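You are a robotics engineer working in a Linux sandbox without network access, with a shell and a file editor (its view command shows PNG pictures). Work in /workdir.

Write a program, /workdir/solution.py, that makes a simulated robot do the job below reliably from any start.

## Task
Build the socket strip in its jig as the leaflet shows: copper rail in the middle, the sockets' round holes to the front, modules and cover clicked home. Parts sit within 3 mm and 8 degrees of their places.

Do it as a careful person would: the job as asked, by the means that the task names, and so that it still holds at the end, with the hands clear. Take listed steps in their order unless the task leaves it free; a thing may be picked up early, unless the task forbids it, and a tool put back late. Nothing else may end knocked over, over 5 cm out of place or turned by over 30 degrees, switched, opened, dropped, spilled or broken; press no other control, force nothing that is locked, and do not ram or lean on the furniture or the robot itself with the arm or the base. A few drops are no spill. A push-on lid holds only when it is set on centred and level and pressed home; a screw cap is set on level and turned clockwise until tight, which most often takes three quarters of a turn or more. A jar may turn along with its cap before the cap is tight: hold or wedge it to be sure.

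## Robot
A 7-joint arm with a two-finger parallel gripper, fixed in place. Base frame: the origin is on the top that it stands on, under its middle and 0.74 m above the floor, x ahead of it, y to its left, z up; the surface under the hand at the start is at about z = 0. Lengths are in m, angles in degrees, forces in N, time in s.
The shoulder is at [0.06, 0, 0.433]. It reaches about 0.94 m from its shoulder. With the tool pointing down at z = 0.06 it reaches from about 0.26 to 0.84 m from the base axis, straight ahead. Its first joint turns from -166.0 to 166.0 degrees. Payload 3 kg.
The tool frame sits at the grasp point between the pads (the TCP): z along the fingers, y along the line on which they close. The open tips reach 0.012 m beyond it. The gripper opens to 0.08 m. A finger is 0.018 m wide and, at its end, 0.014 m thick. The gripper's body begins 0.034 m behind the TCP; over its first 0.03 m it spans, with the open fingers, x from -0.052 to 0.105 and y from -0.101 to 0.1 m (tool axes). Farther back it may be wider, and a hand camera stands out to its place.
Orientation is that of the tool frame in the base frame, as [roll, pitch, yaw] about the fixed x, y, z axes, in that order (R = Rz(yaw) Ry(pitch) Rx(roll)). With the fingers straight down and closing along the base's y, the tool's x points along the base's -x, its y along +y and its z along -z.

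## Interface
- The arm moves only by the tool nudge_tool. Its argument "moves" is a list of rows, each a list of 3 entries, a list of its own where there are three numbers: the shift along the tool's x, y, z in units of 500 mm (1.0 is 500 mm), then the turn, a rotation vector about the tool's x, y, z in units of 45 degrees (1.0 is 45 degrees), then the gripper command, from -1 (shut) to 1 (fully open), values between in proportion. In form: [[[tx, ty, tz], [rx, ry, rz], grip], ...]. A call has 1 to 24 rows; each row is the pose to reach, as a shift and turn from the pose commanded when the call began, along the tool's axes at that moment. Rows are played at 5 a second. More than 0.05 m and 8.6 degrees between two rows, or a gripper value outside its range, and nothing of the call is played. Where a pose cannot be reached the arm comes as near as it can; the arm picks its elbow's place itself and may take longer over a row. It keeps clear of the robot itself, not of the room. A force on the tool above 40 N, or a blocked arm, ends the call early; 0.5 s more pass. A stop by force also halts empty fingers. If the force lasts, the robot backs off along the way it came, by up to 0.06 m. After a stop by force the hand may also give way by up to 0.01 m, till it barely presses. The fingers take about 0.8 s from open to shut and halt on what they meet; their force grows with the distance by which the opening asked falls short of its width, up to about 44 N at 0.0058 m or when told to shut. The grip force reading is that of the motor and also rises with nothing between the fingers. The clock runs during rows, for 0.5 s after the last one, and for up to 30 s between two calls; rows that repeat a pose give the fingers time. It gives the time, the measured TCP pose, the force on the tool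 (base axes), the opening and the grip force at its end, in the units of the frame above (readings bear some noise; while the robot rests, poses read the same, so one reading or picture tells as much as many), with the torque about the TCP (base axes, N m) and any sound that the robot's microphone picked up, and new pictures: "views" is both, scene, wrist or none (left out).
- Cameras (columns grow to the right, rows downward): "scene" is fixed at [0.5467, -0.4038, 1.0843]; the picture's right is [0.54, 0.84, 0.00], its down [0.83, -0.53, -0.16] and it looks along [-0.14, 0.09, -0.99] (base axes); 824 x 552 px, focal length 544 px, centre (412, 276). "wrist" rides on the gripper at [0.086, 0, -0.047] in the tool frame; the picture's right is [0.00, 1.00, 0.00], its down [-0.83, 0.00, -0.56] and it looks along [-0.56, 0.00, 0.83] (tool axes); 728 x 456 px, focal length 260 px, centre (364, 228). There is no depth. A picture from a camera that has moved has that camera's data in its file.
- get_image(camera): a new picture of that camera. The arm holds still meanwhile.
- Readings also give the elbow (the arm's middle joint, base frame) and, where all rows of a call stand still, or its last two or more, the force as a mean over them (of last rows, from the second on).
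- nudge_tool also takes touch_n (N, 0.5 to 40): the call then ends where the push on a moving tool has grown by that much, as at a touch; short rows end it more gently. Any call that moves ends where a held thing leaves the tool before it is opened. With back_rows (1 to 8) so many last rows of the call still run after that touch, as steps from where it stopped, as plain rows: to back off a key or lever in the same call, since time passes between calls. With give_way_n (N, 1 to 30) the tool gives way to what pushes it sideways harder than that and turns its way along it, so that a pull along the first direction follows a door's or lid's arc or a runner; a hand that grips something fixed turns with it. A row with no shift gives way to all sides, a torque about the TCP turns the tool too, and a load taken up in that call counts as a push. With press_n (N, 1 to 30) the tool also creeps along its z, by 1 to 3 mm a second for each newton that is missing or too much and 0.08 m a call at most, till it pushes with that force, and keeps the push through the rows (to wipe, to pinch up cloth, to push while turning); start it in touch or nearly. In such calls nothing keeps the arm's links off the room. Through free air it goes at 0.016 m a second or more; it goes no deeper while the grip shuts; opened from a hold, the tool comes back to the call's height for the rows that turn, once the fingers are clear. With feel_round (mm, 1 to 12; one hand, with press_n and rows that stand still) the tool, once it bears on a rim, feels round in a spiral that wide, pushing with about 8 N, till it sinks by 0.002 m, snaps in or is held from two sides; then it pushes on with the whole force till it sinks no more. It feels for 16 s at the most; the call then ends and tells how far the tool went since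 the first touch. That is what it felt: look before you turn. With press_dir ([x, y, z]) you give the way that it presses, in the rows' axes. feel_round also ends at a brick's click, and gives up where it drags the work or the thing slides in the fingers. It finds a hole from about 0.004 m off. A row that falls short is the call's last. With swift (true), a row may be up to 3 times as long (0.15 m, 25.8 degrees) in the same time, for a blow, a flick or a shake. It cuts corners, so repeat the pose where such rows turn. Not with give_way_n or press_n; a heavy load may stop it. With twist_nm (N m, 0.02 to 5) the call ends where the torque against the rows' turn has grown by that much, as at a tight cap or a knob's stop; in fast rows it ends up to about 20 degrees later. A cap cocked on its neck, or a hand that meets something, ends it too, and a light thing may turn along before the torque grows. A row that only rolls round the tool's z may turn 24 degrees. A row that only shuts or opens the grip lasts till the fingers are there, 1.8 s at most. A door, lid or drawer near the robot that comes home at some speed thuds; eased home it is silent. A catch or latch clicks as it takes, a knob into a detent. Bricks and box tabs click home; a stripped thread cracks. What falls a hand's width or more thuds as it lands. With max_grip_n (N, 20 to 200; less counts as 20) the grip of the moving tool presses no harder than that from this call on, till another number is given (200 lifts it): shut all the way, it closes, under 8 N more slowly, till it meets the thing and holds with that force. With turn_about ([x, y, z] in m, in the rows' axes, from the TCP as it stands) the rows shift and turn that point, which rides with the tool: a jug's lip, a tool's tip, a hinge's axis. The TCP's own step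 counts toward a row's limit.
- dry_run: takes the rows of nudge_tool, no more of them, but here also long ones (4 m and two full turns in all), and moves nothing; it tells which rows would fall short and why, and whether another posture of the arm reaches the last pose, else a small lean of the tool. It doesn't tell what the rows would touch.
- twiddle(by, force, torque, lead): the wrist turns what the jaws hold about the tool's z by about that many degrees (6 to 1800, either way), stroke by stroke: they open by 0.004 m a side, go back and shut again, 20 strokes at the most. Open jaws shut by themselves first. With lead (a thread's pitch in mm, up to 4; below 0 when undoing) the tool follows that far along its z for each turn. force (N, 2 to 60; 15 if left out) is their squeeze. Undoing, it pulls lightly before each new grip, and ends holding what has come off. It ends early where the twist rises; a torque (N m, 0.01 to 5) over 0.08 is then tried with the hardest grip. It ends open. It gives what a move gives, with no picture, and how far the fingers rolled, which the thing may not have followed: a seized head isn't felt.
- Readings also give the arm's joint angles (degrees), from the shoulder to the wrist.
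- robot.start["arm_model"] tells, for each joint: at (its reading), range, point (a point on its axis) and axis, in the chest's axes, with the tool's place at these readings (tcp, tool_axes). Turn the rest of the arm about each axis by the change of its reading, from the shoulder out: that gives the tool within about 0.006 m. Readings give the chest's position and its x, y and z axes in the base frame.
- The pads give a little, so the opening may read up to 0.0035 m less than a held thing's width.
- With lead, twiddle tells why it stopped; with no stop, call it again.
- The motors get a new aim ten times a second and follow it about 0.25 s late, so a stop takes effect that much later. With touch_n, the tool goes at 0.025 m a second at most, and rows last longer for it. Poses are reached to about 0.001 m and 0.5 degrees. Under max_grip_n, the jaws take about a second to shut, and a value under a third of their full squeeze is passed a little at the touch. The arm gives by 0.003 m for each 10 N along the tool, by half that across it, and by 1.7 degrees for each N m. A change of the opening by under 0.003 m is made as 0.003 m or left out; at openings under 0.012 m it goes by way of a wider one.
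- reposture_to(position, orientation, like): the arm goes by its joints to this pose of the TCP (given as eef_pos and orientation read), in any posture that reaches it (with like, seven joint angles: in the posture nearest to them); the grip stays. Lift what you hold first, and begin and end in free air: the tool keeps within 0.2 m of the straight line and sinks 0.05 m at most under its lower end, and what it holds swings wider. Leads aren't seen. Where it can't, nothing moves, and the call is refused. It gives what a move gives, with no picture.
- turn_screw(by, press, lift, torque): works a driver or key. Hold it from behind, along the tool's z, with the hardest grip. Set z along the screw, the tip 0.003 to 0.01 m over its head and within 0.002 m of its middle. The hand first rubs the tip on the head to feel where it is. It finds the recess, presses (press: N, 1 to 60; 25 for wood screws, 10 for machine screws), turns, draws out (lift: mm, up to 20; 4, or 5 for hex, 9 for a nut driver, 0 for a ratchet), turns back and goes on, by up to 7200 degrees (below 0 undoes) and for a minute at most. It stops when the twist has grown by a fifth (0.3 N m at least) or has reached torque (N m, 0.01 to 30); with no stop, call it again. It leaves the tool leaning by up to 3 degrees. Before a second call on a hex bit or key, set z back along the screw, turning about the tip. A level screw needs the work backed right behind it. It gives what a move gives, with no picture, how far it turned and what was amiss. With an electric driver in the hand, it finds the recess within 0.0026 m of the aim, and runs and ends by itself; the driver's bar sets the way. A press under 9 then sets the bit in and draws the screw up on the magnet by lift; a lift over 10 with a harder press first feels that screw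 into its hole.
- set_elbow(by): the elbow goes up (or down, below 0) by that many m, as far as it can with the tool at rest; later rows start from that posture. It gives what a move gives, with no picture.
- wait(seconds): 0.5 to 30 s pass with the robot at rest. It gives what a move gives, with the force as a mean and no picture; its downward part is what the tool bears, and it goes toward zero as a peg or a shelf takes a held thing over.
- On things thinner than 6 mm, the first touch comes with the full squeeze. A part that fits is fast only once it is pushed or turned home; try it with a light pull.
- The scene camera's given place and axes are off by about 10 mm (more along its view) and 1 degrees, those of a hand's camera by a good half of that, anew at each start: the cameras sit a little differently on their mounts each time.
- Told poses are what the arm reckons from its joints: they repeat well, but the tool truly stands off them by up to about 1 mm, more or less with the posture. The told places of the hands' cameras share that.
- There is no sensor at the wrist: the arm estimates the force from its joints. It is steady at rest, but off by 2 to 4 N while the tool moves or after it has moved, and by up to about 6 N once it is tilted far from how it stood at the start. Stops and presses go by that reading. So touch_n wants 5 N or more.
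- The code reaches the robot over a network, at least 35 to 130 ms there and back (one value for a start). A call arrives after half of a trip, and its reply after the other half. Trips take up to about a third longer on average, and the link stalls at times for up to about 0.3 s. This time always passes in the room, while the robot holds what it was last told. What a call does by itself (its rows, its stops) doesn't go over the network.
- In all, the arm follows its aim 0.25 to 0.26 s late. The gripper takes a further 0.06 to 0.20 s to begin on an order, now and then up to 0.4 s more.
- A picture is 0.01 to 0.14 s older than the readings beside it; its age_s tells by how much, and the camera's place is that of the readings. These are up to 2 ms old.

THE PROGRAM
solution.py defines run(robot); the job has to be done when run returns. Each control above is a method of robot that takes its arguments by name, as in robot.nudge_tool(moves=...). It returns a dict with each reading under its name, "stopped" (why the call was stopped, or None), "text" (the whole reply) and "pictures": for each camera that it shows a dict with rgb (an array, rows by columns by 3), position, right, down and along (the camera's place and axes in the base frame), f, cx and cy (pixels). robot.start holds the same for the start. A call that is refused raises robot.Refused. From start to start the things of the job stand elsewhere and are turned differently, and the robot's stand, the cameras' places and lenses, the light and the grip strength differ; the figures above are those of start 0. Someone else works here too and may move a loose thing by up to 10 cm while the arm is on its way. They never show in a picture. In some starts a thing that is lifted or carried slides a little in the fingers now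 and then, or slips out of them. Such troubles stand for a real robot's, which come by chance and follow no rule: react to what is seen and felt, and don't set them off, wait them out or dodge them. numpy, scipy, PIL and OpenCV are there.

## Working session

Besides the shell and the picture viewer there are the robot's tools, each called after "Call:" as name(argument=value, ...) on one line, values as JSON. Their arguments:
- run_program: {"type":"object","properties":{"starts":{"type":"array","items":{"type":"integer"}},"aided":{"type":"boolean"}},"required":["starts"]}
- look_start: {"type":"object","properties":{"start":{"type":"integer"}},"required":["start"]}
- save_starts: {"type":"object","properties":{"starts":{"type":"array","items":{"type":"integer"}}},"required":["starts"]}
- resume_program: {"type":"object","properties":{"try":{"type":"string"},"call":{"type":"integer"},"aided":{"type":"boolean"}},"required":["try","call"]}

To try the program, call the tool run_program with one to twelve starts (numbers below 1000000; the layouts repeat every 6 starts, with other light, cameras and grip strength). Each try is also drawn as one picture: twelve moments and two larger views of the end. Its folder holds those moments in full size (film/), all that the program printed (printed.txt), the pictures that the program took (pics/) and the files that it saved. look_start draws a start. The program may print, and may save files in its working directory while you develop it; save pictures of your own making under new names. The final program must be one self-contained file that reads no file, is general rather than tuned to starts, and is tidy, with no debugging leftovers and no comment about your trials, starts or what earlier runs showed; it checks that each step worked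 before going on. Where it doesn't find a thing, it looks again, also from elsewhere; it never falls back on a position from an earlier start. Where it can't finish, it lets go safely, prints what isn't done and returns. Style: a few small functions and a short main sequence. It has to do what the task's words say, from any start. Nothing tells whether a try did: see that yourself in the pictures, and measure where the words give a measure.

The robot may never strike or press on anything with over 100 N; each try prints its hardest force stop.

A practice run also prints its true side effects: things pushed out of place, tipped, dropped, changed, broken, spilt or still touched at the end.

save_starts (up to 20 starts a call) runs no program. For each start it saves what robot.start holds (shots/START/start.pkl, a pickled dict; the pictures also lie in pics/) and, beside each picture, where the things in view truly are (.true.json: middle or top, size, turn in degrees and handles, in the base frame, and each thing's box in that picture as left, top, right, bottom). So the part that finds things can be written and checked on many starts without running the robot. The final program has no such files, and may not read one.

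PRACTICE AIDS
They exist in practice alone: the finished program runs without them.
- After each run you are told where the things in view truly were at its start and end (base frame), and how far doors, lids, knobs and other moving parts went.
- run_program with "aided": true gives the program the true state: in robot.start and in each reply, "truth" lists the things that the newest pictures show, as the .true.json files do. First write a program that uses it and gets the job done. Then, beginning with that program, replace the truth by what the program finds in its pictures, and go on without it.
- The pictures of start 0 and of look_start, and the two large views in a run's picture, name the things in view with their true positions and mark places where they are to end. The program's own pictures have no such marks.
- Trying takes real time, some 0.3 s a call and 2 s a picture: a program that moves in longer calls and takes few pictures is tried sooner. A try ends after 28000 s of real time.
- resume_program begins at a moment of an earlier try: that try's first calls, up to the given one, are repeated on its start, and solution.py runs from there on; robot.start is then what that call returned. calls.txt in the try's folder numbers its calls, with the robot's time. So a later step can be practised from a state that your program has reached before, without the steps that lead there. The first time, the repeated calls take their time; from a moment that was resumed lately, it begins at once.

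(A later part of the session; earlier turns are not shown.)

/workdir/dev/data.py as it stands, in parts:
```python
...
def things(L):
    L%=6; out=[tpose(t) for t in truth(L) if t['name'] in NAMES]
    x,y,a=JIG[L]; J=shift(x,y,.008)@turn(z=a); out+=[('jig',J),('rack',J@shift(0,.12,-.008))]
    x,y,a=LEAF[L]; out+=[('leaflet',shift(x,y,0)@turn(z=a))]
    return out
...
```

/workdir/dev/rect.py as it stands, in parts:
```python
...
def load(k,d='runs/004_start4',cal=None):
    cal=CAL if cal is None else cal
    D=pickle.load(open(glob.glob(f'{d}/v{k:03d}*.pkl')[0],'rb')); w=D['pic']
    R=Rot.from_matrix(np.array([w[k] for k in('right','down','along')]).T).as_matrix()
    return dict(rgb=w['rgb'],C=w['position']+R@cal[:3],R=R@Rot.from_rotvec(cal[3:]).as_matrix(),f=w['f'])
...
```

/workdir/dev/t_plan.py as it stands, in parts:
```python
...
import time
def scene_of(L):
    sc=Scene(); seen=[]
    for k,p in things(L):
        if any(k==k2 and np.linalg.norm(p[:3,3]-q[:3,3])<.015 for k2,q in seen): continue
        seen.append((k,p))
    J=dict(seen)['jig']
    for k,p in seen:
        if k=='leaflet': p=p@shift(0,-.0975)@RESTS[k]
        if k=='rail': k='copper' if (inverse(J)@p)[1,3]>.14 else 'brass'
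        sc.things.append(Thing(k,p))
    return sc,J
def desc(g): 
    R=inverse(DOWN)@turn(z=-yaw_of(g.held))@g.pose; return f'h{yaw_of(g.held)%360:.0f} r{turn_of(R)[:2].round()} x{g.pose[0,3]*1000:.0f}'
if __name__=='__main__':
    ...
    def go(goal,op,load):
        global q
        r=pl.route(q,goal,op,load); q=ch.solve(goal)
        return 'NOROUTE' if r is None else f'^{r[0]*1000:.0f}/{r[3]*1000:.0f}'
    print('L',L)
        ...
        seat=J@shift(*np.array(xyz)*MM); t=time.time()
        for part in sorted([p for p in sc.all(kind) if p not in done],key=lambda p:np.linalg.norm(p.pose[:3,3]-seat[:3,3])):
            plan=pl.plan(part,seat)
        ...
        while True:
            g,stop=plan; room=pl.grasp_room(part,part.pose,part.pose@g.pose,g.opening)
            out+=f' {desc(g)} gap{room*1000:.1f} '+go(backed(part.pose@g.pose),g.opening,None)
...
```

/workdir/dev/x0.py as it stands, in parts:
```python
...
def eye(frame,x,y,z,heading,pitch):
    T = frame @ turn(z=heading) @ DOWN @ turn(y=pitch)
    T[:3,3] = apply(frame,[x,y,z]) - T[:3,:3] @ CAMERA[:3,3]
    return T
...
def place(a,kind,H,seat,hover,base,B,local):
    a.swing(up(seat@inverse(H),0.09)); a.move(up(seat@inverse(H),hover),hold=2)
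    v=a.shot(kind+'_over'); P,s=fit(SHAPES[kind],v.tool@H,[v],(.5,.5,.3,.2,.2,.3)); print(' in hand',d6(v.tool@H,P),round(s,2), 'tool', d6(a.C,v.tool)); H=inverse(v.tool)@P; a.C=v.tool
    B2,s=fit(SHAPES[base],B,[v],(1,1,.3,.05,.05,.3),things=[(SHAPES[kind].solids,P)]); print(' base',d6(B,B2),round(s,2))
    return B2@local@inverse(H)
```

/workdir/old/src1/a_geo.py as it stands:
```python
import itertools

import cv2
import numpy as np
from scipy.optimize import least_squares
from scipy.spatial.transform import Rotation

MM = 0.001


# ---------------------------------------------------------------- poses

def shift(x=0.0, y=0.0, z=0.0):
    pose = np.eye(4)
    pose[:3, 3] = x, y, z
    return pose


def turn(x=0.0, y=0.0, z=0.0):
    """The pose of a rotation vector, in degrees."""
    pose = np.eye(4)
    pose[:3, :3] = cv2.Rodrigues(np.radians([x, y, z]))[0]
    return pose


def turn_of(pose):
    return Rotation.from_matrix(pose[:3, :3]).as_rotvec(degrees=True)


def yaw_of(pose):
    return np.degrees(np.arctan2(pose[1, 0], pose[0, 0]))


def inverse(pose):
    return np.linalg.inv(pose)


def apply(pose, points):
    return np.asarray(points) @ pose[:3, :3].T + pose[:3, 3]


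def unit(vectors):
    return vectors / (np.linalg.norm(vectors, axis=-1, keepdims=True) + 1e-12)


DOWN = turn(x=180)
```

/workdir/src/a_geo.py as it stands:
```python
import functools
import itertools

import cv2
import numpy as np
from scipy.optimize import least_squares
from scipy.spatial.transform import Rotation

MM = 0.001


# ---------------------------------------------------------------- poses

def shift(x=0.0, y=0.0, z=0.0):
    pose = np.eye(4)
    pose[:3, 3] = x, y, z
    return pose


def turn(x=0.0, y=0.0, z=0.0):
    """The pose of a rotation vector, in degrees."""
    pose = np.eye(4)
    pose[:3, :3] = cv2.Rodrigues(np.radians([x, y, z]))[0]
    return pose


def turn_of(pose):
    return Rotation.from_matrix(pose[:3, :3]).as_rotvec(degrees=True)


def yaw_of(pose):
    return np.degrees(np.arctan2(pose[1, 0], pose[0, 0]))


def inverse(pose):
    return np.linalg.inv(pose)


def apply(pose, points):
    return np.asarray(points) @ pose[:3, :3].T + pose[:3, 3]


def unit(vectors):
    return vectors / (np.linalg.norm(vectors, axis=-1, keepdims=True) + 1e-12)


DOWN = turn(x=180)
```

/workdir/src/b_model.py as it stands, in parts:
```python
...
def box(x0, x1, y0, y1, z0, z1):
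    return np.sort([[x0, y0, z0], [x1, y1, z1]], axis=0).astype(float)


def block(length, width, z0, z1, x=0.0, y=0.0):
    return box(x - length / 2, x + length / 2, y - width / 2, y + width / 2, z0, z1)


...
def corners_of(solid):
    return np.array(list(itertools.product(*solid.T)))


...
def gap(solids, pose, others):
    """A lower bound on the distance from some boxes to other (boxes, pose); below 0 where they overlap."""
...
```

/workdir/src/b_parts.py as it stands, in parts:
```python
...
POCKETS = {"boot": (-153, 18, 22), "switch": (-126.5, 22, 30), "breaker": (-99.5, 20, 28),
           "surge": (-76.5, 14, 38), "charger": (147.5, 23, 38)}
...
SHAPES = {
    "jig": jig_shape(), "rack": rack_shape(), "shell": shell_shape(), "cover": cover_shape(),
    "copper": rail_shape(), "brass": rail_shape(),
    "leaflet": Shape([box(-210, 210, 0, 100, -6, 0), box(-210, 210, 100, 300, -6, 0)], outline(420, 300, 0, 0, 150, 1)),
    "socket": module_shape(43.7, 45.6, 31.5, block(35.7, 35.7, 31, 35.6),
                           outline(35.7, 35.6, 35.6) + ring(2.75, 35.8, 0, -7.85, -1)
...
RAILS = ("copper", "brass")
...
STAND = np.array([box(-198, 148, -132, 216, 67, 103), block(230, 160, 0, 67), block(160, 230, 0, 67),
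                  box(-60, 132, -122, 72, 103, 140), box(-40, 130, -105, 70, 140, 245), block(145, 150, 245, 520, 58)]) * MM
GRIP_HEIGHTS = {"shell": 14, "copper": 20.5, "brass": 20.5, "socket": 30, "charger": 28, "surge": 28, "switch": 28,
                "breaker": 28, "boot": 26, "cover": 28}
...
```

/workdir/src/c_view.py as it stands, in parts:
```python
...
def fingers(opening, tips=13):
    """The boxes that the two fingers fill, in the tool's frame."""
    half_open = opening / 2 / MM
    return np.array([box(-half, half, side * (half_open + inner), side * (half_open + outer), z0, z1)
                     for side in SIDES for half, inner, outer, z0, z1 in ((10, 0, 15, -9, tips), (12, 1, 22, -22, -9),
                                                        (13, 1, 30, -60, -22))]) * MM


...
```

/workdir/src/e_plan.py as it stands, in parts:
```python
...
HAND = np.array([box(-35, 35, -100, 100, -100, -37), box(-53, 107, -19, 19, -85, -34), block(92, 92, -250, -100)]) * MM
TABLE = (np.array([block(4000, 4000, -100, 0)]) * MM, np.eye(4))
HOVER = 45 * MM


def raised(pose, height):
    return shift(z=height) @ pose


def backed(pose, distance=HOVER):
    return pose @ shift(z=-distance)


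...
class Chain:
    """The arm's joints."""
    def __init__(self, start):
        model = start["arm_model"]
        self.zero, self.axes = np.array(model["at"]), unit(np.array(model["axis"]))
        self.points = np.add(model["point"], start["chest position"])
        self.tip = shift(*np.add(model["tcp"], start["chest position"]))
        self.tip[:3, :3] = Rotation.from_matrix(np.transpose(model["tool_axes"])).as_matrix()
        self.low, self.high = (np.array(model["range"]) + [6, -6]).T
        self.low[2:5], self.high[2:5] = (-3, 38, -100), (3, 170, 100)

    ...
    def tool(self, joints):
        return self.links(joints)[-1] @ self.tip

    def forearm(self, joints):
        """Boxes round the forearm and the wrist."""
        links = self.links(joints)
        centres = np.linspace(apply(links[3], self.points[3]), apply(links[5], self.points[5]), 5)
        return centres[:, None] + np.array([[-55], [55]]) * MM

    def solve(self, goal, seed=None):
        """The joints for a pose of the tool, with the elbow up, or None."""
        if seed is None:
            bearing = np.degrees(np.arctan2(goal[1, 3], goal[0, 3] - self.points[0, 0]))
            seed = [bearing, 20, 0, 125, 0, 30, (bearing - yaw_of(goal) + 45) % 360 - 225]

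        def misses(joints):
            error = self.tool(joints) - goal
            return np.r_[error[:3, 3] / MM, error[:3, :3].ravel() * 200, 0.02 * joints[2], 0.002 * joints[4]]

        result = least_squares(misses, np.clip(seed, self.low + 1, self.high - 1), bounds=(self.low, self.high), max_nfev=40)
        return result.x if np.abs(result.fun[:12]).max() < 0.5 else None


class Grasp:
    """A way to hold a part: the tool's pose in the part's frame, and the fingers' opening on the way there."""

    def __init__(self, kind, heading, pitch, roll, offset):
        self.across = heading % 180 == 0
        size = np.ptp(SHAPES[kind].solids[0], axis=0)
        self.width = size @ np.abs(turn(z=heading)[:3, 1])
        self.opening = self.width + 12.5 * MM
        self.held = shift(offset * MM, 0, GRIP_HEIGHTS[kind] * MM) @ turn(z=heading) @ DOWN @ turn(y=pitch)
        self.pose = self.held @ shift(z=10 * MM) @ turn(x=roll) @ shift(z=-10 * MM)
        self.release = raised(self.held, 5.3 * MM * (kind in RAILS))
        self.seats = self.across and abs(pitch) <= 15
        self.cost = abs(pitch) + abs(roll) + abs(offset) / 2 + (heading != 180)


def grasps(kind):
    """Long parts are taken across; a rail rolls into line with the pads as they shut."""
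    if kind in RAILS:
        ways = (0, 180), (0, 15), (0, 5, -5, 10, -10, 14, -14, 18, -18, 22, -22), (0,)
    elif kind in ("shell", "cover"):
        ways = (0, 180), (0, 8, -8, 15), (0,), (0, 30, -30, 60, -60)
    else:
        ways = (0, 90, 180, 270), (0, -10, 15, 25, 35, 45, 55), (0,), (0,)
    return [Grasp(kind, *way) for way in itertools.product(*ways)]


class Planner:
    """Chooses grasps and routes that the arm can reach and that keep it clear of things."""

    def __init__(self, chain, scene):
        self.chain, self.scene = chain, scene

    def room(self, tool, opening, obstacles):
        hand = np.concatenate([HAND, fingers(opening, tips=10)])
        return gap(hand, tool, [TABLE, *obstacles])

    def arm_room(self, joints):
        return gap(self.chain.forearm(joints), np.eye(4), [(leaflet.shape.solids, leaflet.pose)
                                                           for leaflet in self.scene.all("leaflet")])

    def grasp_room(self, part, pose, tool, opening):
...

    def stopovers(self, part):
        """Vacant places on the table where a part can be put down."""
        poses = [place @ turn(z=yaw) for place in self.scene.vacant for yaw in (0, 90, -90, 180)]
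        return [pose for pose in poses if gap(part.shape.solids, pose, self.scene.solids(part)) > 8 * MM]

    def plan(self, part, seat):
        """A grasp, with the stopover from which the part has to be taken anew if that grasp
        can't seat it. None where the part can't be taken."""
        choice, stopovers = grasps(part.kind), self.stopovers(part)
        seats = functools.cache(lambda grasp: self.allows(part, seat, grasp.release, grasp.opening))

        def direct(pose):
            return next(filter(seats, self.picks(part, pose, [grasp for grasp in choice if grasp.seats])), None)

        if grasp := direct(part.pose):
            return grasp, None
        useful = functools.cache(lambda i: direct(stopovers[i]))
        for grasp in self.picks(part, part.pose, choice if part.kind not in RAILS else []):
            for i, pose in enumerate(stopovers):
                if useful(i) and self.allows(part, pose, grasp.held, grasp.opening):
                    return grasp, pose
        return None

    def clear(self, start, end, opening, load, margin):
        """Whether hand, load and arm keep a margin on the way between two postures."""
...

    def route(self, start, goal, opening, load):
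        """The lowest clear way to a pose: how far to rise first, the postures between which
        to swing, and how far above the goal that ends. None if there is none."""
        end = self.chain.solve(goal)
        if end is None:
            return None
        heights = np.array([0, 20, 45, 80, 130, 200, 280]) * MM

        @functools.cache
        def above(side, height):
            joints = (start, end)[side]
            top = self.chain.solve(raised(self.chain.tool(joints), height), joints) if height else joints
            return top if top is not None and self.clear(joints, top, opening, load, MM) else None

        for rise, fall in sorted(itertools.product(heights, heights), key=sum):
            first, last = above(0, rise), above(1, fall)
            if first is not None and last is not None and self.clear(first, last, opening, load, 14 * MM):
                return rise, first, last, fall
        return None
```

```bash
cd /workdir; python - <<'E'
p='/workdir/src/b_parts.py'; s=open(p).read()
s=s.replace('''box(-60, 132, -122, 72, 103, 140), box(-40, 130, -105, 70, 140, 245), block(145, 150, 245, 520, 58)]) * MM''','''box(-55, 102, -112, 0, 103, 150), box(-45, 102, -95, 0, 150, 215), box(-15, 132, -72, 72, 103, 520)]) * MM''')
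open(p,'w').write(s)
p='/workdir/src/e_plan.py'; s=open(p).read()
a=s.index('class Grasp'); b=s.index('    def stopovers(')
s=s[:a]+'''class Grasp:
    """A way to hold a part. pose is the tool's, in the part's frame, as the fingers shut; held is the
    same once the part is lifted, and release as it is let go at its seat."""

    def __init__(self, kind, heading, pitch, roll, offset):
        body, twist = SHAPES[kind].solids[0], abs((heading + 45) % 90 - 45)
        level = turn(z=heading) @ shift(-offset * MM, 0, GRIP_HEIGHTS[kind] * MM) @ DOWN @ turn(y=pitch)
        self.pose = level @ shift(z=10 * MM) @ turn(x=roll) @ shift(z=-10 * MM)
        self.held = level if kind in RAILS else self.pose
        self.release = raised(self.held, 5.3 * MM * (kind in RAILS))
        self.width = 2 * np.abs(apply(inverse(self.held), corners_of(body))[:, 1]).max()
        self.opening = min(self.width + 12.5 * MM, 80 * MM)
        self.cost = abs(pitch) / 2 + 2 * abs(roll) + 1.5 * twist + abs(offset) / 2 + (heading != 180)


def seating_grasps(kind):
    """Grasps across a part, with the hand nearly upright. A rail rolls into line with the pads as they shut."""
    rolls = (0, 5, -5, 10, -10, 14, -14, 18, -18, 22, -22) if kind in RAILS else (0,)
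    offsets = (0, 30, -30, 60, -60) if kind in ("shell", "cover") else (0,)
    return [Grasp(kind, *way) for way in itertools.product((0, 180), (0, 8, -8, 15), rolls, offsets)]


def fetching_grasps(kind):
    """Grasps from any side, good enough to bring a module out of a tight place."""
    offsets = (0, np.ptp(SHAPES[kind].solids[0], axis=0).min() / MM / 3)
    ways = itertools.product(range(0, 360, 15), (0, -10, 15, 25, 35, 45, 55), (0, 10, -10, 20, -20), offsets)
    return [Grasp(kind, *way) for way in ways] if kind in ("socket", *POCKETS) else []


class Planner:
    """Chooses grasps and routes that the arm can reach and that keep it clear of things."""

    def __init__(self, chain, scene):
        self.chain, self.scene = chain, scene

    def room(self, tool, opening, obstacles, approach=0.0):
        """The gap round the hand at a pose, and on the last stretch of its way there."""
        hand = np.concatenate([HAND, fingers(opening, tips=10)])
        hand[:, 0, 2] -= approach
        return gap(hand, tool, [TABLE, *obstacles])

    def arm_room(self, joints):
        return gap(self.chain.forearm(joints), np.eye(4), [(leaflet.shape.solids, leaflet.pose)
                                                           for leaflet in self.scene.all("leaflet")])

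    def grasp_room(self, part, pose, hold, opening):
        return self.room(pose @ hold, opening, [*self.scene.solids(part), (part.shape.solids, pose)], HOVER)

    def reaches(self, tool):
        joints = self.chain.solve(tool)
        return joints is not None and self.arm_room(joints) > 0 and self.chain.solve(backed(tool)) is not None

    def allows(self, part, pose, hold, opening, margin=2.5 * MM):
        return self.grasp_room(part, pose, hold, opening) > margin and self.reaches(pose @ hold)

    def picks(self, part, pose, choice):
        """The grasps that can take a part lying at a pose, the best first."""
        rooms = [self.grasp_room(part, pose, grasp.pose, grasp.opening) for grasp in choice]
        order = np.argsort([grasp.cost - 6 * min(room / MM, 6) for grasp, room in zip(choice, rooms)])
        return (choice[i] for i in order if rooms[i] > 2.5 * MM and self.reaches(pose @ choice[i].pose))

'''+s[b:]
s=s.replace('''        choice, stopovers = grasps(part.kind), self.stopovers(part)''','''        choice, stopovers = seating_grasps(part.kind), self.stopovers(part)''').replace("self.picks(part, pose, [grasp for grasp in choice if grasp.seats])","self.picks(part, pose, choice)").replace("choice if part.kind not in RAILS else []","fetching_grasps(part.kind)")
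open(p,'w').write(s)
p='/workdir/dev/t_plan.py'; s=open(p).read()
s=s.replace("part.pose,part.pose@g.pose,g.opening)","part.pose,g.pose,g.opening)").replace("key=lambda p:np.linalg.norm(p.pose[:3,3]-seat[:3,3])","key=lambda p:-np.linalg.norm(p.pose[:3,3]-[.06,0,0])")
s=s.replace("""R=inverse(DOWN)@turn(z=-yaw_of(g.held))@g.pose; return f'h{yaw_of(g.held)%360:.0f} r{turn_of(R)[:2].round()} x{g.pose[0,3]*1000:.0f}'""","return f'{g.way}'")
s=s.replace("def scene_of","_gi=Grasp.__init__\ndef _g(s,k,*w): _gi(s,k,*w); s.way=tuple(int(x) for x in w)\nGrasp.__init__=_g\ndef scene_of")
open(p,'w').write(s)
E
export OMP_NUM_THREADS=1; (timeout 400 python -u dev/t_plan.py 0 1 2 > /tmp/o1 2>&1 & timeout 400 python -u dev/t_plan.py 3 4 5 > /tmp/o2 2>&1; wait); cat /tmp/o1 /tmp/o2 | grep -v '[a-z]  (180, 0, 0, 0) gap[4-6].. ^[0-9]*/[0-9]*^[0-9]*/[0-9]* [0-3]s'
```

```text
L 0
   socket  (180, 8, 0, 0) gap6.2 ^0/0^20/45 1s
   socket  (90, 45, 0, 0) gap6.2 ^0/20[-74  32   0 149   1  43   0]^0/0 via yaw -3 (180, 0, 0, 0) gap6.2 ^20/20^0/20 5s
   charger  (270, 0, 0, 0) gap6.2 ^0/0[  0  36   0 132   0  12 -94]^20/20 via yaw -3 (180, 0, 0, 0) gap6.2 ^0/0^0/20 5s
   surge  (180, 15, 0, 0) gap4.7 ^0/0^20/45 1s
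   boot  (180, 0, -10, 0) gap7.0 ^20/20[ -3  64   0  70  10  52 -45]^0/20 via yaw -3 (180, 0, 0, 0) gap6.2 ^0/0^0/20 5s
L 1
   socket  (180, 8, 0, 0) gap6.2 ^0/0^20/20 1s
   socket  (180, 8, 0, 0) gap6.2 ^0/0^20/20 1s
   charger  (270, 0, 0, 0) gap6.2 ^0/0[-100   29    0  154    0   -3   63]^0/20 via yaw 91 (180, 0, 0, 0) gap6.2 ^0/0^0/45 6s
   surge  (180, -8, 0, 0) gap6.2 ^0/0^0/20 1s
   switch  (0, 15, 0, 0) gap6.2 ^0/20^20/80 2s
   breaker  (90, 0, 0, 0) gap6.2 ^20/0[-47  28   0 162   0 -10 -17]^45/0 via yaw 91 (180, 0, 0, 0) gap6.2 ^0/0^0/20 5s
   boot  (0, 45, 0, 0) gap6.2 ^0/80[-68  33   0 149  -3  43   0]^80/20 via yaw 1 (180, 0, 0, 0) gap6.2 ^20/0^0/20 6s
L 2
   copper  (180, 0, -10, 0) gap5.8 ^0/0^0/0 1s
   socket  (0, -8, 0, 0) gap6.2 ^0/0^0/20 1s
   socket  (90, 15, 0, 0) gap6.2 ^0/0[-18  25   1 163  70  10 -29]^0/0 via yaw 2 (180, 0, 0, 0) gap6.2 ^0/0^0/20 5s
   socket  (270, -10, 0, 0) gap6.2 ^0/0[-114   27    0  162  -93    5 -118]^0/0 via yaw 2 (180, 0, 0, 0) gap6.2 ^0/0^0/20 5s
   socket  (90, 55, 0, 0) gap6.1 ^20/20[-77  37   0 146  20  52  -1]^0/20 via yaw 2 (180, 0, 0, 0) gap6.2 ^20/20^0/20 5s
   breaker  (270, 0, 0, 0) gap6.2 ^20/0[ -23   69    0   61    0   49 -131]^20/20 via yaw 2 (180, 0, 0, 0) gap6.2 ^0/0^0/20 5s
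L 3
   copper  (180, 0, -18, 0) gap3.7 ^0/0^0/0 1s
   brass  (180, 0, -5, 0) gap6.0 ^0/0^0/0 1s
   socket  (0, -8, 0, 0) gap6.2 ^0/0^0/80 2s
   socket  (0, -10, 10, 0) gap7.1 NOROUTE[ -27   26   -3  170  -46   -3 -176]NOROUTE via yaw 93 (180, 0, 0, 0) gap6.2 ^0/0^0/20 7s
   socket  (180, 45, 0, 10) gap6.2 ^0/45[-19  31   0 156 -26  38   4]^20/20 via yaw 3 (180, 0, 0, 0) gap6.2 ^20/20^0/20 5s
L 4
   shell  (180, 0, 0, 0) gap3.4 ^0/0^0/0 1s
   copper  (180, -8, 0, 0) gap6.2 ^0/0^0/0 1s
   socket  (180, 8, 0, 0) gap6.2 ^0/0^0/0 1s
   socket  (90, 15, 0, 0) gap5.4 ^0/0[-45  25   0 162  80  12 -29]^0/0 via yaw -7 (180, 0, 0, 0) gap6.2 ^0/0^0/20 5s
   socket  (90, 35, 0, 0) gap6.2 ^0/0[-84  27   0 157 -20  31   2]^0/0 via yaw -7 (180, 0, 0, 0) gap6.2 ^0/20^0/20 5s
   socket  (180, 45, 0, 10) gap5.9 ^0/45[ 10  31   0 159 -23  36   5]^20/20 via yaw -7 (180, 0, 0, 0) gap6.2 ^20/20^0/20 6s
   charger  (270, 0, 0, 0) gap6.2 ^0/0[ -8  45   0 110   0  24 -74]^20/45 via yaw -7 (180, 0, 0, 0) gap6.2 ^0/0^0/20 5s
L 5
   copper  (180, 0, -14, 0) gap3.2 ^0/0^0/0 1s
   socket  (270, -10, 0, 0) gap6.2 ^0/0[ -83   26   -1  161  -66    4 -139]^0/0 via yaw 8 (180, 0, 0, 0) gap6.2 ^0/0^0/0 5s
   socket  (90, 35, 0, 0) gap6.2 ^0/0[-109   28    0  155   20   32   -2]^0/0 via yaw 8 (180, 0, 0, 0) gap6.2 ^0/20^0/20 5s
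   socket  (90, 55, 0, 0) gap6.1 ^20/20[-61  37   0 145  28  53  -1]^20/20 via yaw 8 (180, 0, 0, 0) gap6.2 ^20/20^0/20 5s
   socket  (0, 0, 20, 0) gap3.1 NOROUTE[ -63   32    3  170  -62   -7 -186]NOROUTE via yaw 8 (180, 0, 0, 0) gap6.2 ^0/0^0/20 7s
   charger  (270, 0, 0, 0) gap6.2 ^0/0[ -12   42    0  118    0   20 -115]^20/20 via yaw 8 (180, 0, 0, 0) gap6.2 ^0/0^0/20 5s
```

```bash
cd /workdir; python - <<'E'
p='/workdir/src/e_plan.py'; s=open(p).read()
s=s.replace("(-3, 38, -100), (3, 170, 100)","(-35, 38, -50), (35, 170, 50)")
s=s.replace("0.02 * joints[2], 0.002 * joints[4]]","0.02 * joints[2:5:2]]")
s=s.replace("        return result.x if np.abs(result.fun[:12]).max() < 0.5 else None","        free = self.low[6] + 1 < result.x[6] < self.high[6] - 1\n        return result.x if free and np.abs(result.fun[:12]).max() < 0.5 else None")
a=s.index('    def reaches('); b=s.index('    def stopovers(')
s=s[:a]+'''    def strain(self, tool):
        """How awkward the arm stands at a pose and on the way in; infinite where it can't get there."""
        postures = []
        for pose in (tool, backed(tool)):
            postures.append(self.chain.solve(pose))
            if postures[-1] is None or self.arm_room(postures[-1]) < 0:
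                return np.inf
        slack = np.minimum(postures - self.chain.low, self.chain.high - postures)
        return np.abs(postures)[:, 2:5:2].mean() / 3 + 2 * max(0, 8 - slack.min())

    def allows(self, part, pose, hold, opening, margin=2.5 * MM):
        return self.grasp_room(part, pose, hold, opening) > margin and self.strain(pose @ hold) < np.inf

    def picks(self, part, pose, choice):
        """The grasps that can take a part lying at a pose, the best first."""
        rooms = [self.grasp_room(part, pose, grasp.pose, grasp.opening) for grasp in choice]
        queue = sorted((choice[i].cost - 6 * min(room / MM, 6), i, False) for i, room in enumerate(rooms) if room > 2.5 * MM)
        while queue and queue[0][0] < np.inf:
            cost, i, solved = heapq.heappop(queue)
            if solved:
                yield choice[i]
            else:
                heapq.heappush(queue, (cost + self.strain(pose @ choice[i].pose), i, True))

'''+s[b:]
s=s.replace('''        for rise, fall in sorted(itertools.product(heights, heights), key=sum):
            first, last = above(0, rise), above(1, fall)
            if first is not None and last is not None and self.clear(first, last, opening, load, 14 * MM):''','''        for margin, (rise, fall) in itertools.product((14, 7, 3), sorted(itertools.product(heights, heights), key=sum)):
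            first, last = above(0, rise), above(1, fall)
            if first is not None and last is not None and self.clear(first, last, opening, load, margin * MM):''')
open(p,'w').write(s)
E
sed -i 's/^import itertools/import heapq\nimport itertools/' src/a_geo.py
export OMP_NUM_THREADS=1; (timeout 400 python -u dev/t_plan.py 0 1 2 > /tmp/o1 2>&1 & timeout 400 python -u dev/t_plan.py 3 4 5 > /tmp/o2 2>&1; wait); cat /tmp/o1 /tmp/o2 | grep -v '[a-z]  (180, 0, 0, 0) gap[3-6].. ^[0-9]*/[0-9]*^[0-9]*/[0-9]* [0-3]s' | sed 's/via yaw.*(180, 0, 0, 0) gap6.2/via/; s/  */ /g'
```

```text
L 0
 socket (180, 15, 0, 0) gap6.2 ^0/0^20/45 1s
 socket (90, 45, 0, 0) gap6.2 ^0/20[-75 32 1 149 1 43 1]^0/0 via ^20/20^0/20 4s
 charger (270, 0, 0, 0) gap6.2 ^0/0[ 0 36 0 132 0 12 -94]^20/20 via ^0/0^0/20 4s
 surge (180, 15, 0, 0) gap4.7 ^0/0^20/45 1s
 boot (180, 0, -10, 0) gap7.0 ^20/20[ -7 65 5 70 4 52 -42]^0/20 via ^0/0^0/20 4s
L 1
 socket (180, 8, 0, 0) gap6.2 ^0/0^20/20 1s
 socket (180, 8, 0, 0) gap6.2 ^0/0^20/20 1s
 charger (270, 0, 0, 0) gap6.2 ^0/0[-100 29 0 154 0 -3 63]^0/20 via ^0/0^0/45 5s
 surge (180, -8, 0, 0) gap6.2 ^0/0^0/20 1s
 switch (0, 15, 0, 0) gap6.2 ^0/20^20/45 1s
 breaker (90, 0, 0, 0) gap6.2 ^20/0[-47 28 0 162 0 -10 -17]^45/0 via ^0/0^0/20 5s
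 boot (0, 45, 0, 0) gap6.2 ^0/80[-66 33 -1 149 -1 43 -1]^80/45 via ^45/0^0/20 6s
L 2
 copper (180, 0, -10, 0) gap5.8 ^0/0^0/0 1s
 socket (90, 25, 0, 0) gap6.2 ^0/0[-55 26 17 163 5 15 16]^0/20 via ^0/0^0/20 4s
 socket (90, 35, 0, 0) gap6.2 ^0/0[-84 28 -6 156 -4 31 -4]^0/0 via ^0/20^0/20 4s
 socket (90, 55, 0, 0) gap6.1 ^20/20[-91 38 10 147 9 50 7]^0/0 via ^20/20^0/20 4s
 breaker (90, 0, 0, 0) gap6.2 ^20/0[-23 69 0 61 0 49 49]^20/20 via ^0/0^0/20 4s
L 3
 copper (180, 0, -18, 0) gap3.7 ^0/0^0/0 1s
 brass (180, 0, -5, 0) gap6.0 ^0/0^0/0 1s
 socket (180, 15, 0, 0) gap6.2 ^0/0^20/20 1s
 socket (180, 15, 0, 0) gap5.6 NOROUTENOROUTE 3s
 socket (180, 45, 0, 10) gap6.2 ^20/20[ 1 32 -14 157 -9 35 -8]^20/20 via ^20/20^0/20 4s
L 4
 copper (180, -8, 0, 0) gap6.2 ^0/0^0/0 1s
 socket (180, 15, 0, 0) gap6.2 ^0/0^0/0 1s
 socket (180, 15, 0, 0) gap6.2 ^0/0^20/45 1s
 socket (90, 35, 0, 0) gap6.2 ^0/0[-70 28 -10 157 -7 30 -7]^0/0 via ^0/20^0/20 4s
 socket (180, 45, 0, 10) gap5.9 ^0/45[ 27 31 -12 160 -7 34 -7]^20/20 via ^20/20^0/20 5s
 charger (270, 0, 0, 0) gap6.2 ^0/0[ -8 45 0 110 0 24 -74]^20/45 via ^0/0^0/20 5s
L 5
 copper (180, 0, -14, 0) gap3.2 ^0/0^0/0 1s
 socket (90, 25, 0, 0) gap6.2 ^0/0[-62 25 -5 157 -3 22 -5]^0/0 via ^0/0^0/0 4s
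 socket (90, 25, 0, 10) gap6.2 ^0/0[-124 25 12 162 5 18 11]^0/0 via ^0/0^0/20 4s
 socket (90, 55, 0, 0) gap6.1 ^20/20[-81 39 15 146 13 49 10]^20/20 via ^20/20^0/20 4s
 socket NO PLAN [ 0.225 -0.058]
 charger (270, 0, 0, 0) gap6.2 ^0/0[ -12 42 0 118 0 20 -115]^20/20 via ^0/0^0/20 4s
```

```bash
cd /workdir; cat > /tmp/s.py <<'E'
exec(open('/workdir/dev/t_plan.py').read().split("if __name__")[0])
for L,kind,xy in ((5,'socket',(.225,-.058)),):
    sc,J=scene_of(L); st=pickle.load(open(f'/workdir/shots/3/start.pkl','rb')); ch=Chain(st); pl=Planner(ch,sc)
    part=min(sc.all(kind),key=lambda p:np.linalg.norm(p.pose[:2,3]-xy)); print(L,kind,xy,round(yaw_of(part.pose)), sc.all('leaflet')[0].pose[:3,3])
    sc.things=[t for t in sc.things if t is part or not(t.kind in ('shell',*RAILS,'socket'))]
    R=[]
    for h in range(0,360,15):
        for pitch in (-10,0,15,25,35,45,55,62):
          for roll in (0,10,-10,20,-20,30,-30):
           for off in (0,14,-14):
            g=Grasp(kind,h,pitch,roll,off); T=part.pose@g.pose; r=pl.grasp_room(part,part.pose,g.pose,g.opening)
            if r>-.002: R.append((-r,h,pitch,roll,off,round(r*1000,1),T))
    R.sort(key=lambda r:r[0]); print(len(R)); 
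    for r in R:
        s=pl.strain(r[6])
        if s<1e9: print(tuple(map(float,r[1:6])),round(s),ch.solve(r[6]).round())
sc,J=scene_of(3); pl=Planner(ch,sc); part=min(sc.all(kind),key=lambda p:np.linalg.norm(p.pose[:2,3]-(.25,-.034))); g=Grasp('socket',180,15,0,0)
for h in (0,.02,.045,.08,.13,.2):
    T=raised(backed(part.pose@g.pose),h); q=ch.solve(T); print(h,None if q is None else q.round(),[round(pl.room(T,g.opening,[(STAND[i:i+1],np.eye(4))])*1000) for i in (0,5)],round(pl.room(T,g.opening,sc.solids()[1:])*1000))
E
python /tmp/s.py | sed 's/\.0,/,/g'
```

```text
5 socket (0.225, -0.058) 7 [ 0.47870161 -0.05548515  0.0053    ]
24
(225, 15, -20, -14, -1.0) 16 [ -6.  37.  -8. 167.   1.   1. -64.]
(210, -10, -20, 14, -1.4) 25 [-58.  43.  16. 169.  -6. -12. -77.]
0 [  3.  26. -19. 170. -44.  -2.  17.] [34, 33] 6
0.02 None [54, 33] 9
0.045 None [76, 33] 15
0.08 None [92, 33] 24
0.13 None [114, 33] 37
0.2 None [182, 33] 68
```

```bash
cd /workdir; python - <<'E'
p='/workdir/src/e_plan.py'; s=open(p).read()
s=s.replace("(-35, 38, -50), (35, 170, 50)","(-40, 38, -100), (40, 171, 100)").replace('+ [6, -6]).T','+ [5, -5]).T')
s=s.replace("        free = self.low[6] + 1 < result.x[6] < self.high[6] - 1\n        return result.x if free and np.abs","        return result.x if np.abs")
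s=s.replace('''        seats = functools.cache(lambda grasp: self.allows(part, seat, grasp.release, grasp.opening))
''','''        seats = functools.cache(lambda grasp: self.allows(part, seat, grasp.release, grasp.opening, strain=EASY))
''').replace('''self.picks(part, pose, choice)), None)''','''self.picks(part, pose, choice, worst=EASY)), None)''').replace("self.allows(part, pose, grasp.held, grasp.opening):","self.allows(part, pose, grasp.held, grasp.opening, strain=EASY):")
s=s.replace('''margin=2.5 * MM):
        return self.grasp_room(part, pose, hold, opening) > margin and self.strain(pose @ hold) < np.inf''','''margin=2.5 * MM, strain=np.inf):
        return self.grasp_room(part, pose, hold, opening) > margin and self.strain(pose @ hold) < strain''')
s=s.replace('''def picks(self, part, pose, choice):''','''def picks(self, part, pose, choice, worst=np.inf):''').replace('''        while queue and queue[0][0] < np.inf:''','''        while queue:''').replace('''            else:
                heapq.heappush(queue, (cost + self.strain(pose @ choice[i].pose), i, True))''','''            elif (strain := self.strain(pose @ choice[i].pose)) < worst:
                heapq.heappush(queue, (cost + strain, i, True))''')
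s=s.replace("HOVER = 45 * MM\n","HOVER = 45 * MM\nEASY = 14\nDETOURS = ((0, 0), (20, 0), (45, 0), (80, 0), (0, 60), (130, 0), (25, 120), (200, 0), (80, 160), (280, 0))\n")
a=s.index('    def route(')
s=s[:a]+'''    def route(self, start, goal, opening, load):
        """Postures that lead to a pose by the least detour up and away from the leaflet; None if there is no way."""
        end = self.chain.solve(goal)
        if end is None:
            return None
        away = sum(unit(leaflet.pose[:3, 2] * [1, 1, 0]) for leaflet in self.scene.all("leaflet")) + np.zeros(3)

        @functools.cache
        def aside(side, up, out):
            joints = (start, end)[side]
            if up + out == 0:
                return joints
            moved = self.chain.solve(shift(*away * out * MM) @ raised(self.chain.tool(joints), up * MM), joints)
            return moved if moved is not None and self.clear(joints, moved, opening, load, MM) else None

        detours = sorted(itertools.product(DETOURS, DETOURS), key=np.sum)
        for margin, (leave, arrive) in itertools.product((14, 7, 3), detours):
            first, last = aside(0, *leave), aside(1, *arrive)
            if first is not None and last is not None and self.clear(first, last, opening, load, margin * MM):
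                swing = np.linspace(first, last, int(abs(last - first)[0] / 45) + 2)[1:]
                return [first] * any(leave) + list(swing) + [end] * any(arrive)
        return None
'''
open(p,'w').write(s)
p='/workdir/dev/t_plan.py'; s=open(p).read()
s=s.replace("f'^{r[0]*1000:.0f}/{r[3]*1000:.0f}'","f'^{len(r)}/{max(ch.tool(j)[2,3] for j in r)*100:.0f}'")
open(p,'w').write(s)
E
export OMP_NUM_THREADS=1; (timeout 400 python -u dev/t_plan.py 0 1 2 > /tmp/o1 2>&1 & timeout 400 python -u dev/t_plan.py 3 4 5 > /tmp/o2 2>&1; wait); cat /tmp/o1 /tmp/o2 | grep -v '[a-z]  (180, 0, 0, 0) gap[3-6].. ^[0-9]*/[0-9]*^[0-9]*/[0-9]* [0-3]s' | sed 's/via yaw.*(180, 0, 0, 0) gap6.2/via/; s/  */ /g' | grep -v -e copper -e brass -e charger -e breaker; python /tmp/s.py | sed 's/\.0,/,/g' | head -20
```

```text
L 0
 socket (180, 15, 0, 0) gap6.2 ^1/7^3/13 2s
 socket (90, 45, 0, 0) gap6.2 ^3/8[-75 32 1 149 1 43 1]^1/6 via ^3/9^2/11 5s
 surge (180, 15, 0, 0) gap4.7 ^1/7^3/13 1s
 boot (180, 0, -10, 0) gap7.0 ^3/10[ -7 65 5 70 4 52 -42]^3/9 via ^1/7^2/10 6s
L 1
 socket (180, 8, 0, 0) gap6.2 ^1/7^3/11 1s
 socket (180, 8, 0, 0) gap6.2 ^1/7^3/11 1s
 surge (0, 25, 0, 4) gap6.2 ^1/7[-87 25 -6 161 -3 19 -6]^3/9 via yaw -179 (0, 0, 0, 0) gap6.2 ^1/7^2/11 5s
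 switch (0, 25, 0, 0) gap6.2 ^2/9[-64 25 12 164 3 15 11]^3/11 via yaw -179 (0, 0, 0, 0) gap6.2 ^1/7^1/9 6s
 boot (0, 45, 0, 0) gap6.2 ^2/14[-66 33 -1 149 -1 43 -1]^3/14 via ^2/10^2/10 7s
L 2
 socket (90, 15, 0, 0) gap6.2 ^2/7[-89 25 10 164 1 6 15]^1/7 via ^1/7^1/9 5s
 socket (90, 25, 0, 0) gap6.2 ^1/7[-55 26 17 163 5 15 16]^2/9 via ^1/7^2/11 4s
 socket (90, 35, 0, 0) gap6.2 ^2/7[-84 28 -6 156 -4 31 -4]^1/7 via ^2/9^2/11 4s
 socket (90, 55, 0, 0) gap6.1 ^4/11[-91 38 10 147 9 50 7]^1/6 via ^3/9^2/11 4s
L 3
 socket (180, 8, 0, 0) gap6.2 ^1/7^2/11 1s
 socket (180, 15, -10, 0) gap8.0 ^3/12[-19 24 5 171 1 3 -27]^3/12 via ^1/7^2/11 7s
 socket (180, 45, 0, 10) gap6.2 ^2/11[ 1 32 -14 157 -9 35 -8]^3/8 via ^3/9^2/11 5s
L 4
 socket (180, 25, 0, 0) gap6.2 ^1/7[ -3 25 -10 163 -4 17 -9]^1/7 via ^1/7^1/9 6s
 socket (90, 25, 0, 0) gap6.2 ^2/7[-82 26 18 165 23 13 9]^1/7 via ^1/7^2/11 6s
 socket (90, 35, 0, 0) gap6.2 ^1/7[-70 28 -10 157 -7 30 -7]^1/7 via ^2/9^2/11 5s
 socket (180, 45, 0, 10) gap5.9 ^3/11[ 27 31 -12 160 -7 34 -7]^4/8 via ^3/9^2/11 5s
L 5
 socket (90, 15, 0, 0) gap6.2 ^1/7[-62 24 -5 165 0 6 -7]^1/7 via ^1/7^1/9 4s
 socket (90, 25, 0, 10) gap6.2 ^2/7[-124 25 12 162 5 18 11]^2/7 via ^1/7^2/11 4s
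 socket (90, 55, 0, 0) gap6.1 ^3/11[-81 39 15 146 13 49 10]^3/8 via ^3/9^2/11 4s
 socket (0, 0, 20, 0) gap3.1 ^4/13[ -63 32 4 171 -54 -7 -193]^3/15 via ^1/7^2/11 6s
5 socket (0.225, -0.058) 7 [ 0.47870161 -0.05548515  0.0053    ]
24
(0, 0, 20, 0, 3.1) 24 [ -49.   44.   -0.  169.  -36.  -19. -204.]
(0, -10, 20, 14, 1.6) 24 [ -46.   40.   -1.  168.  -39.   -7. -195.]
(0, -10, 10, 14, 1.1) 27 [ -21.   42.  -11.  171.  -28.  -21. -191.]
(0, 0, 20, -14, -1.0) 24 [ -50.   43.    3.  168.  -34.  -17. -204.]
(225, 15, -20, -14, -1.0) 14 [ -7.  37.  -8. 167.  -1.   1. -63.]
(210, -10, -20, 14, -1.4) 34 [ -30.   37.   13.  157.  100.   12. -159.]
0 [  5.  26. -18. 171. -38.  -2.  12.] [34, 33] 6
0.02 [ -8.  19. -11. 171. -53.   6.  22.] [54, 33] 9
0.045 None [76, 33] 15
0.08 None [92, 33] 24
0.13 None [114, 33] 37
0.2 None [182, 33] 68
```

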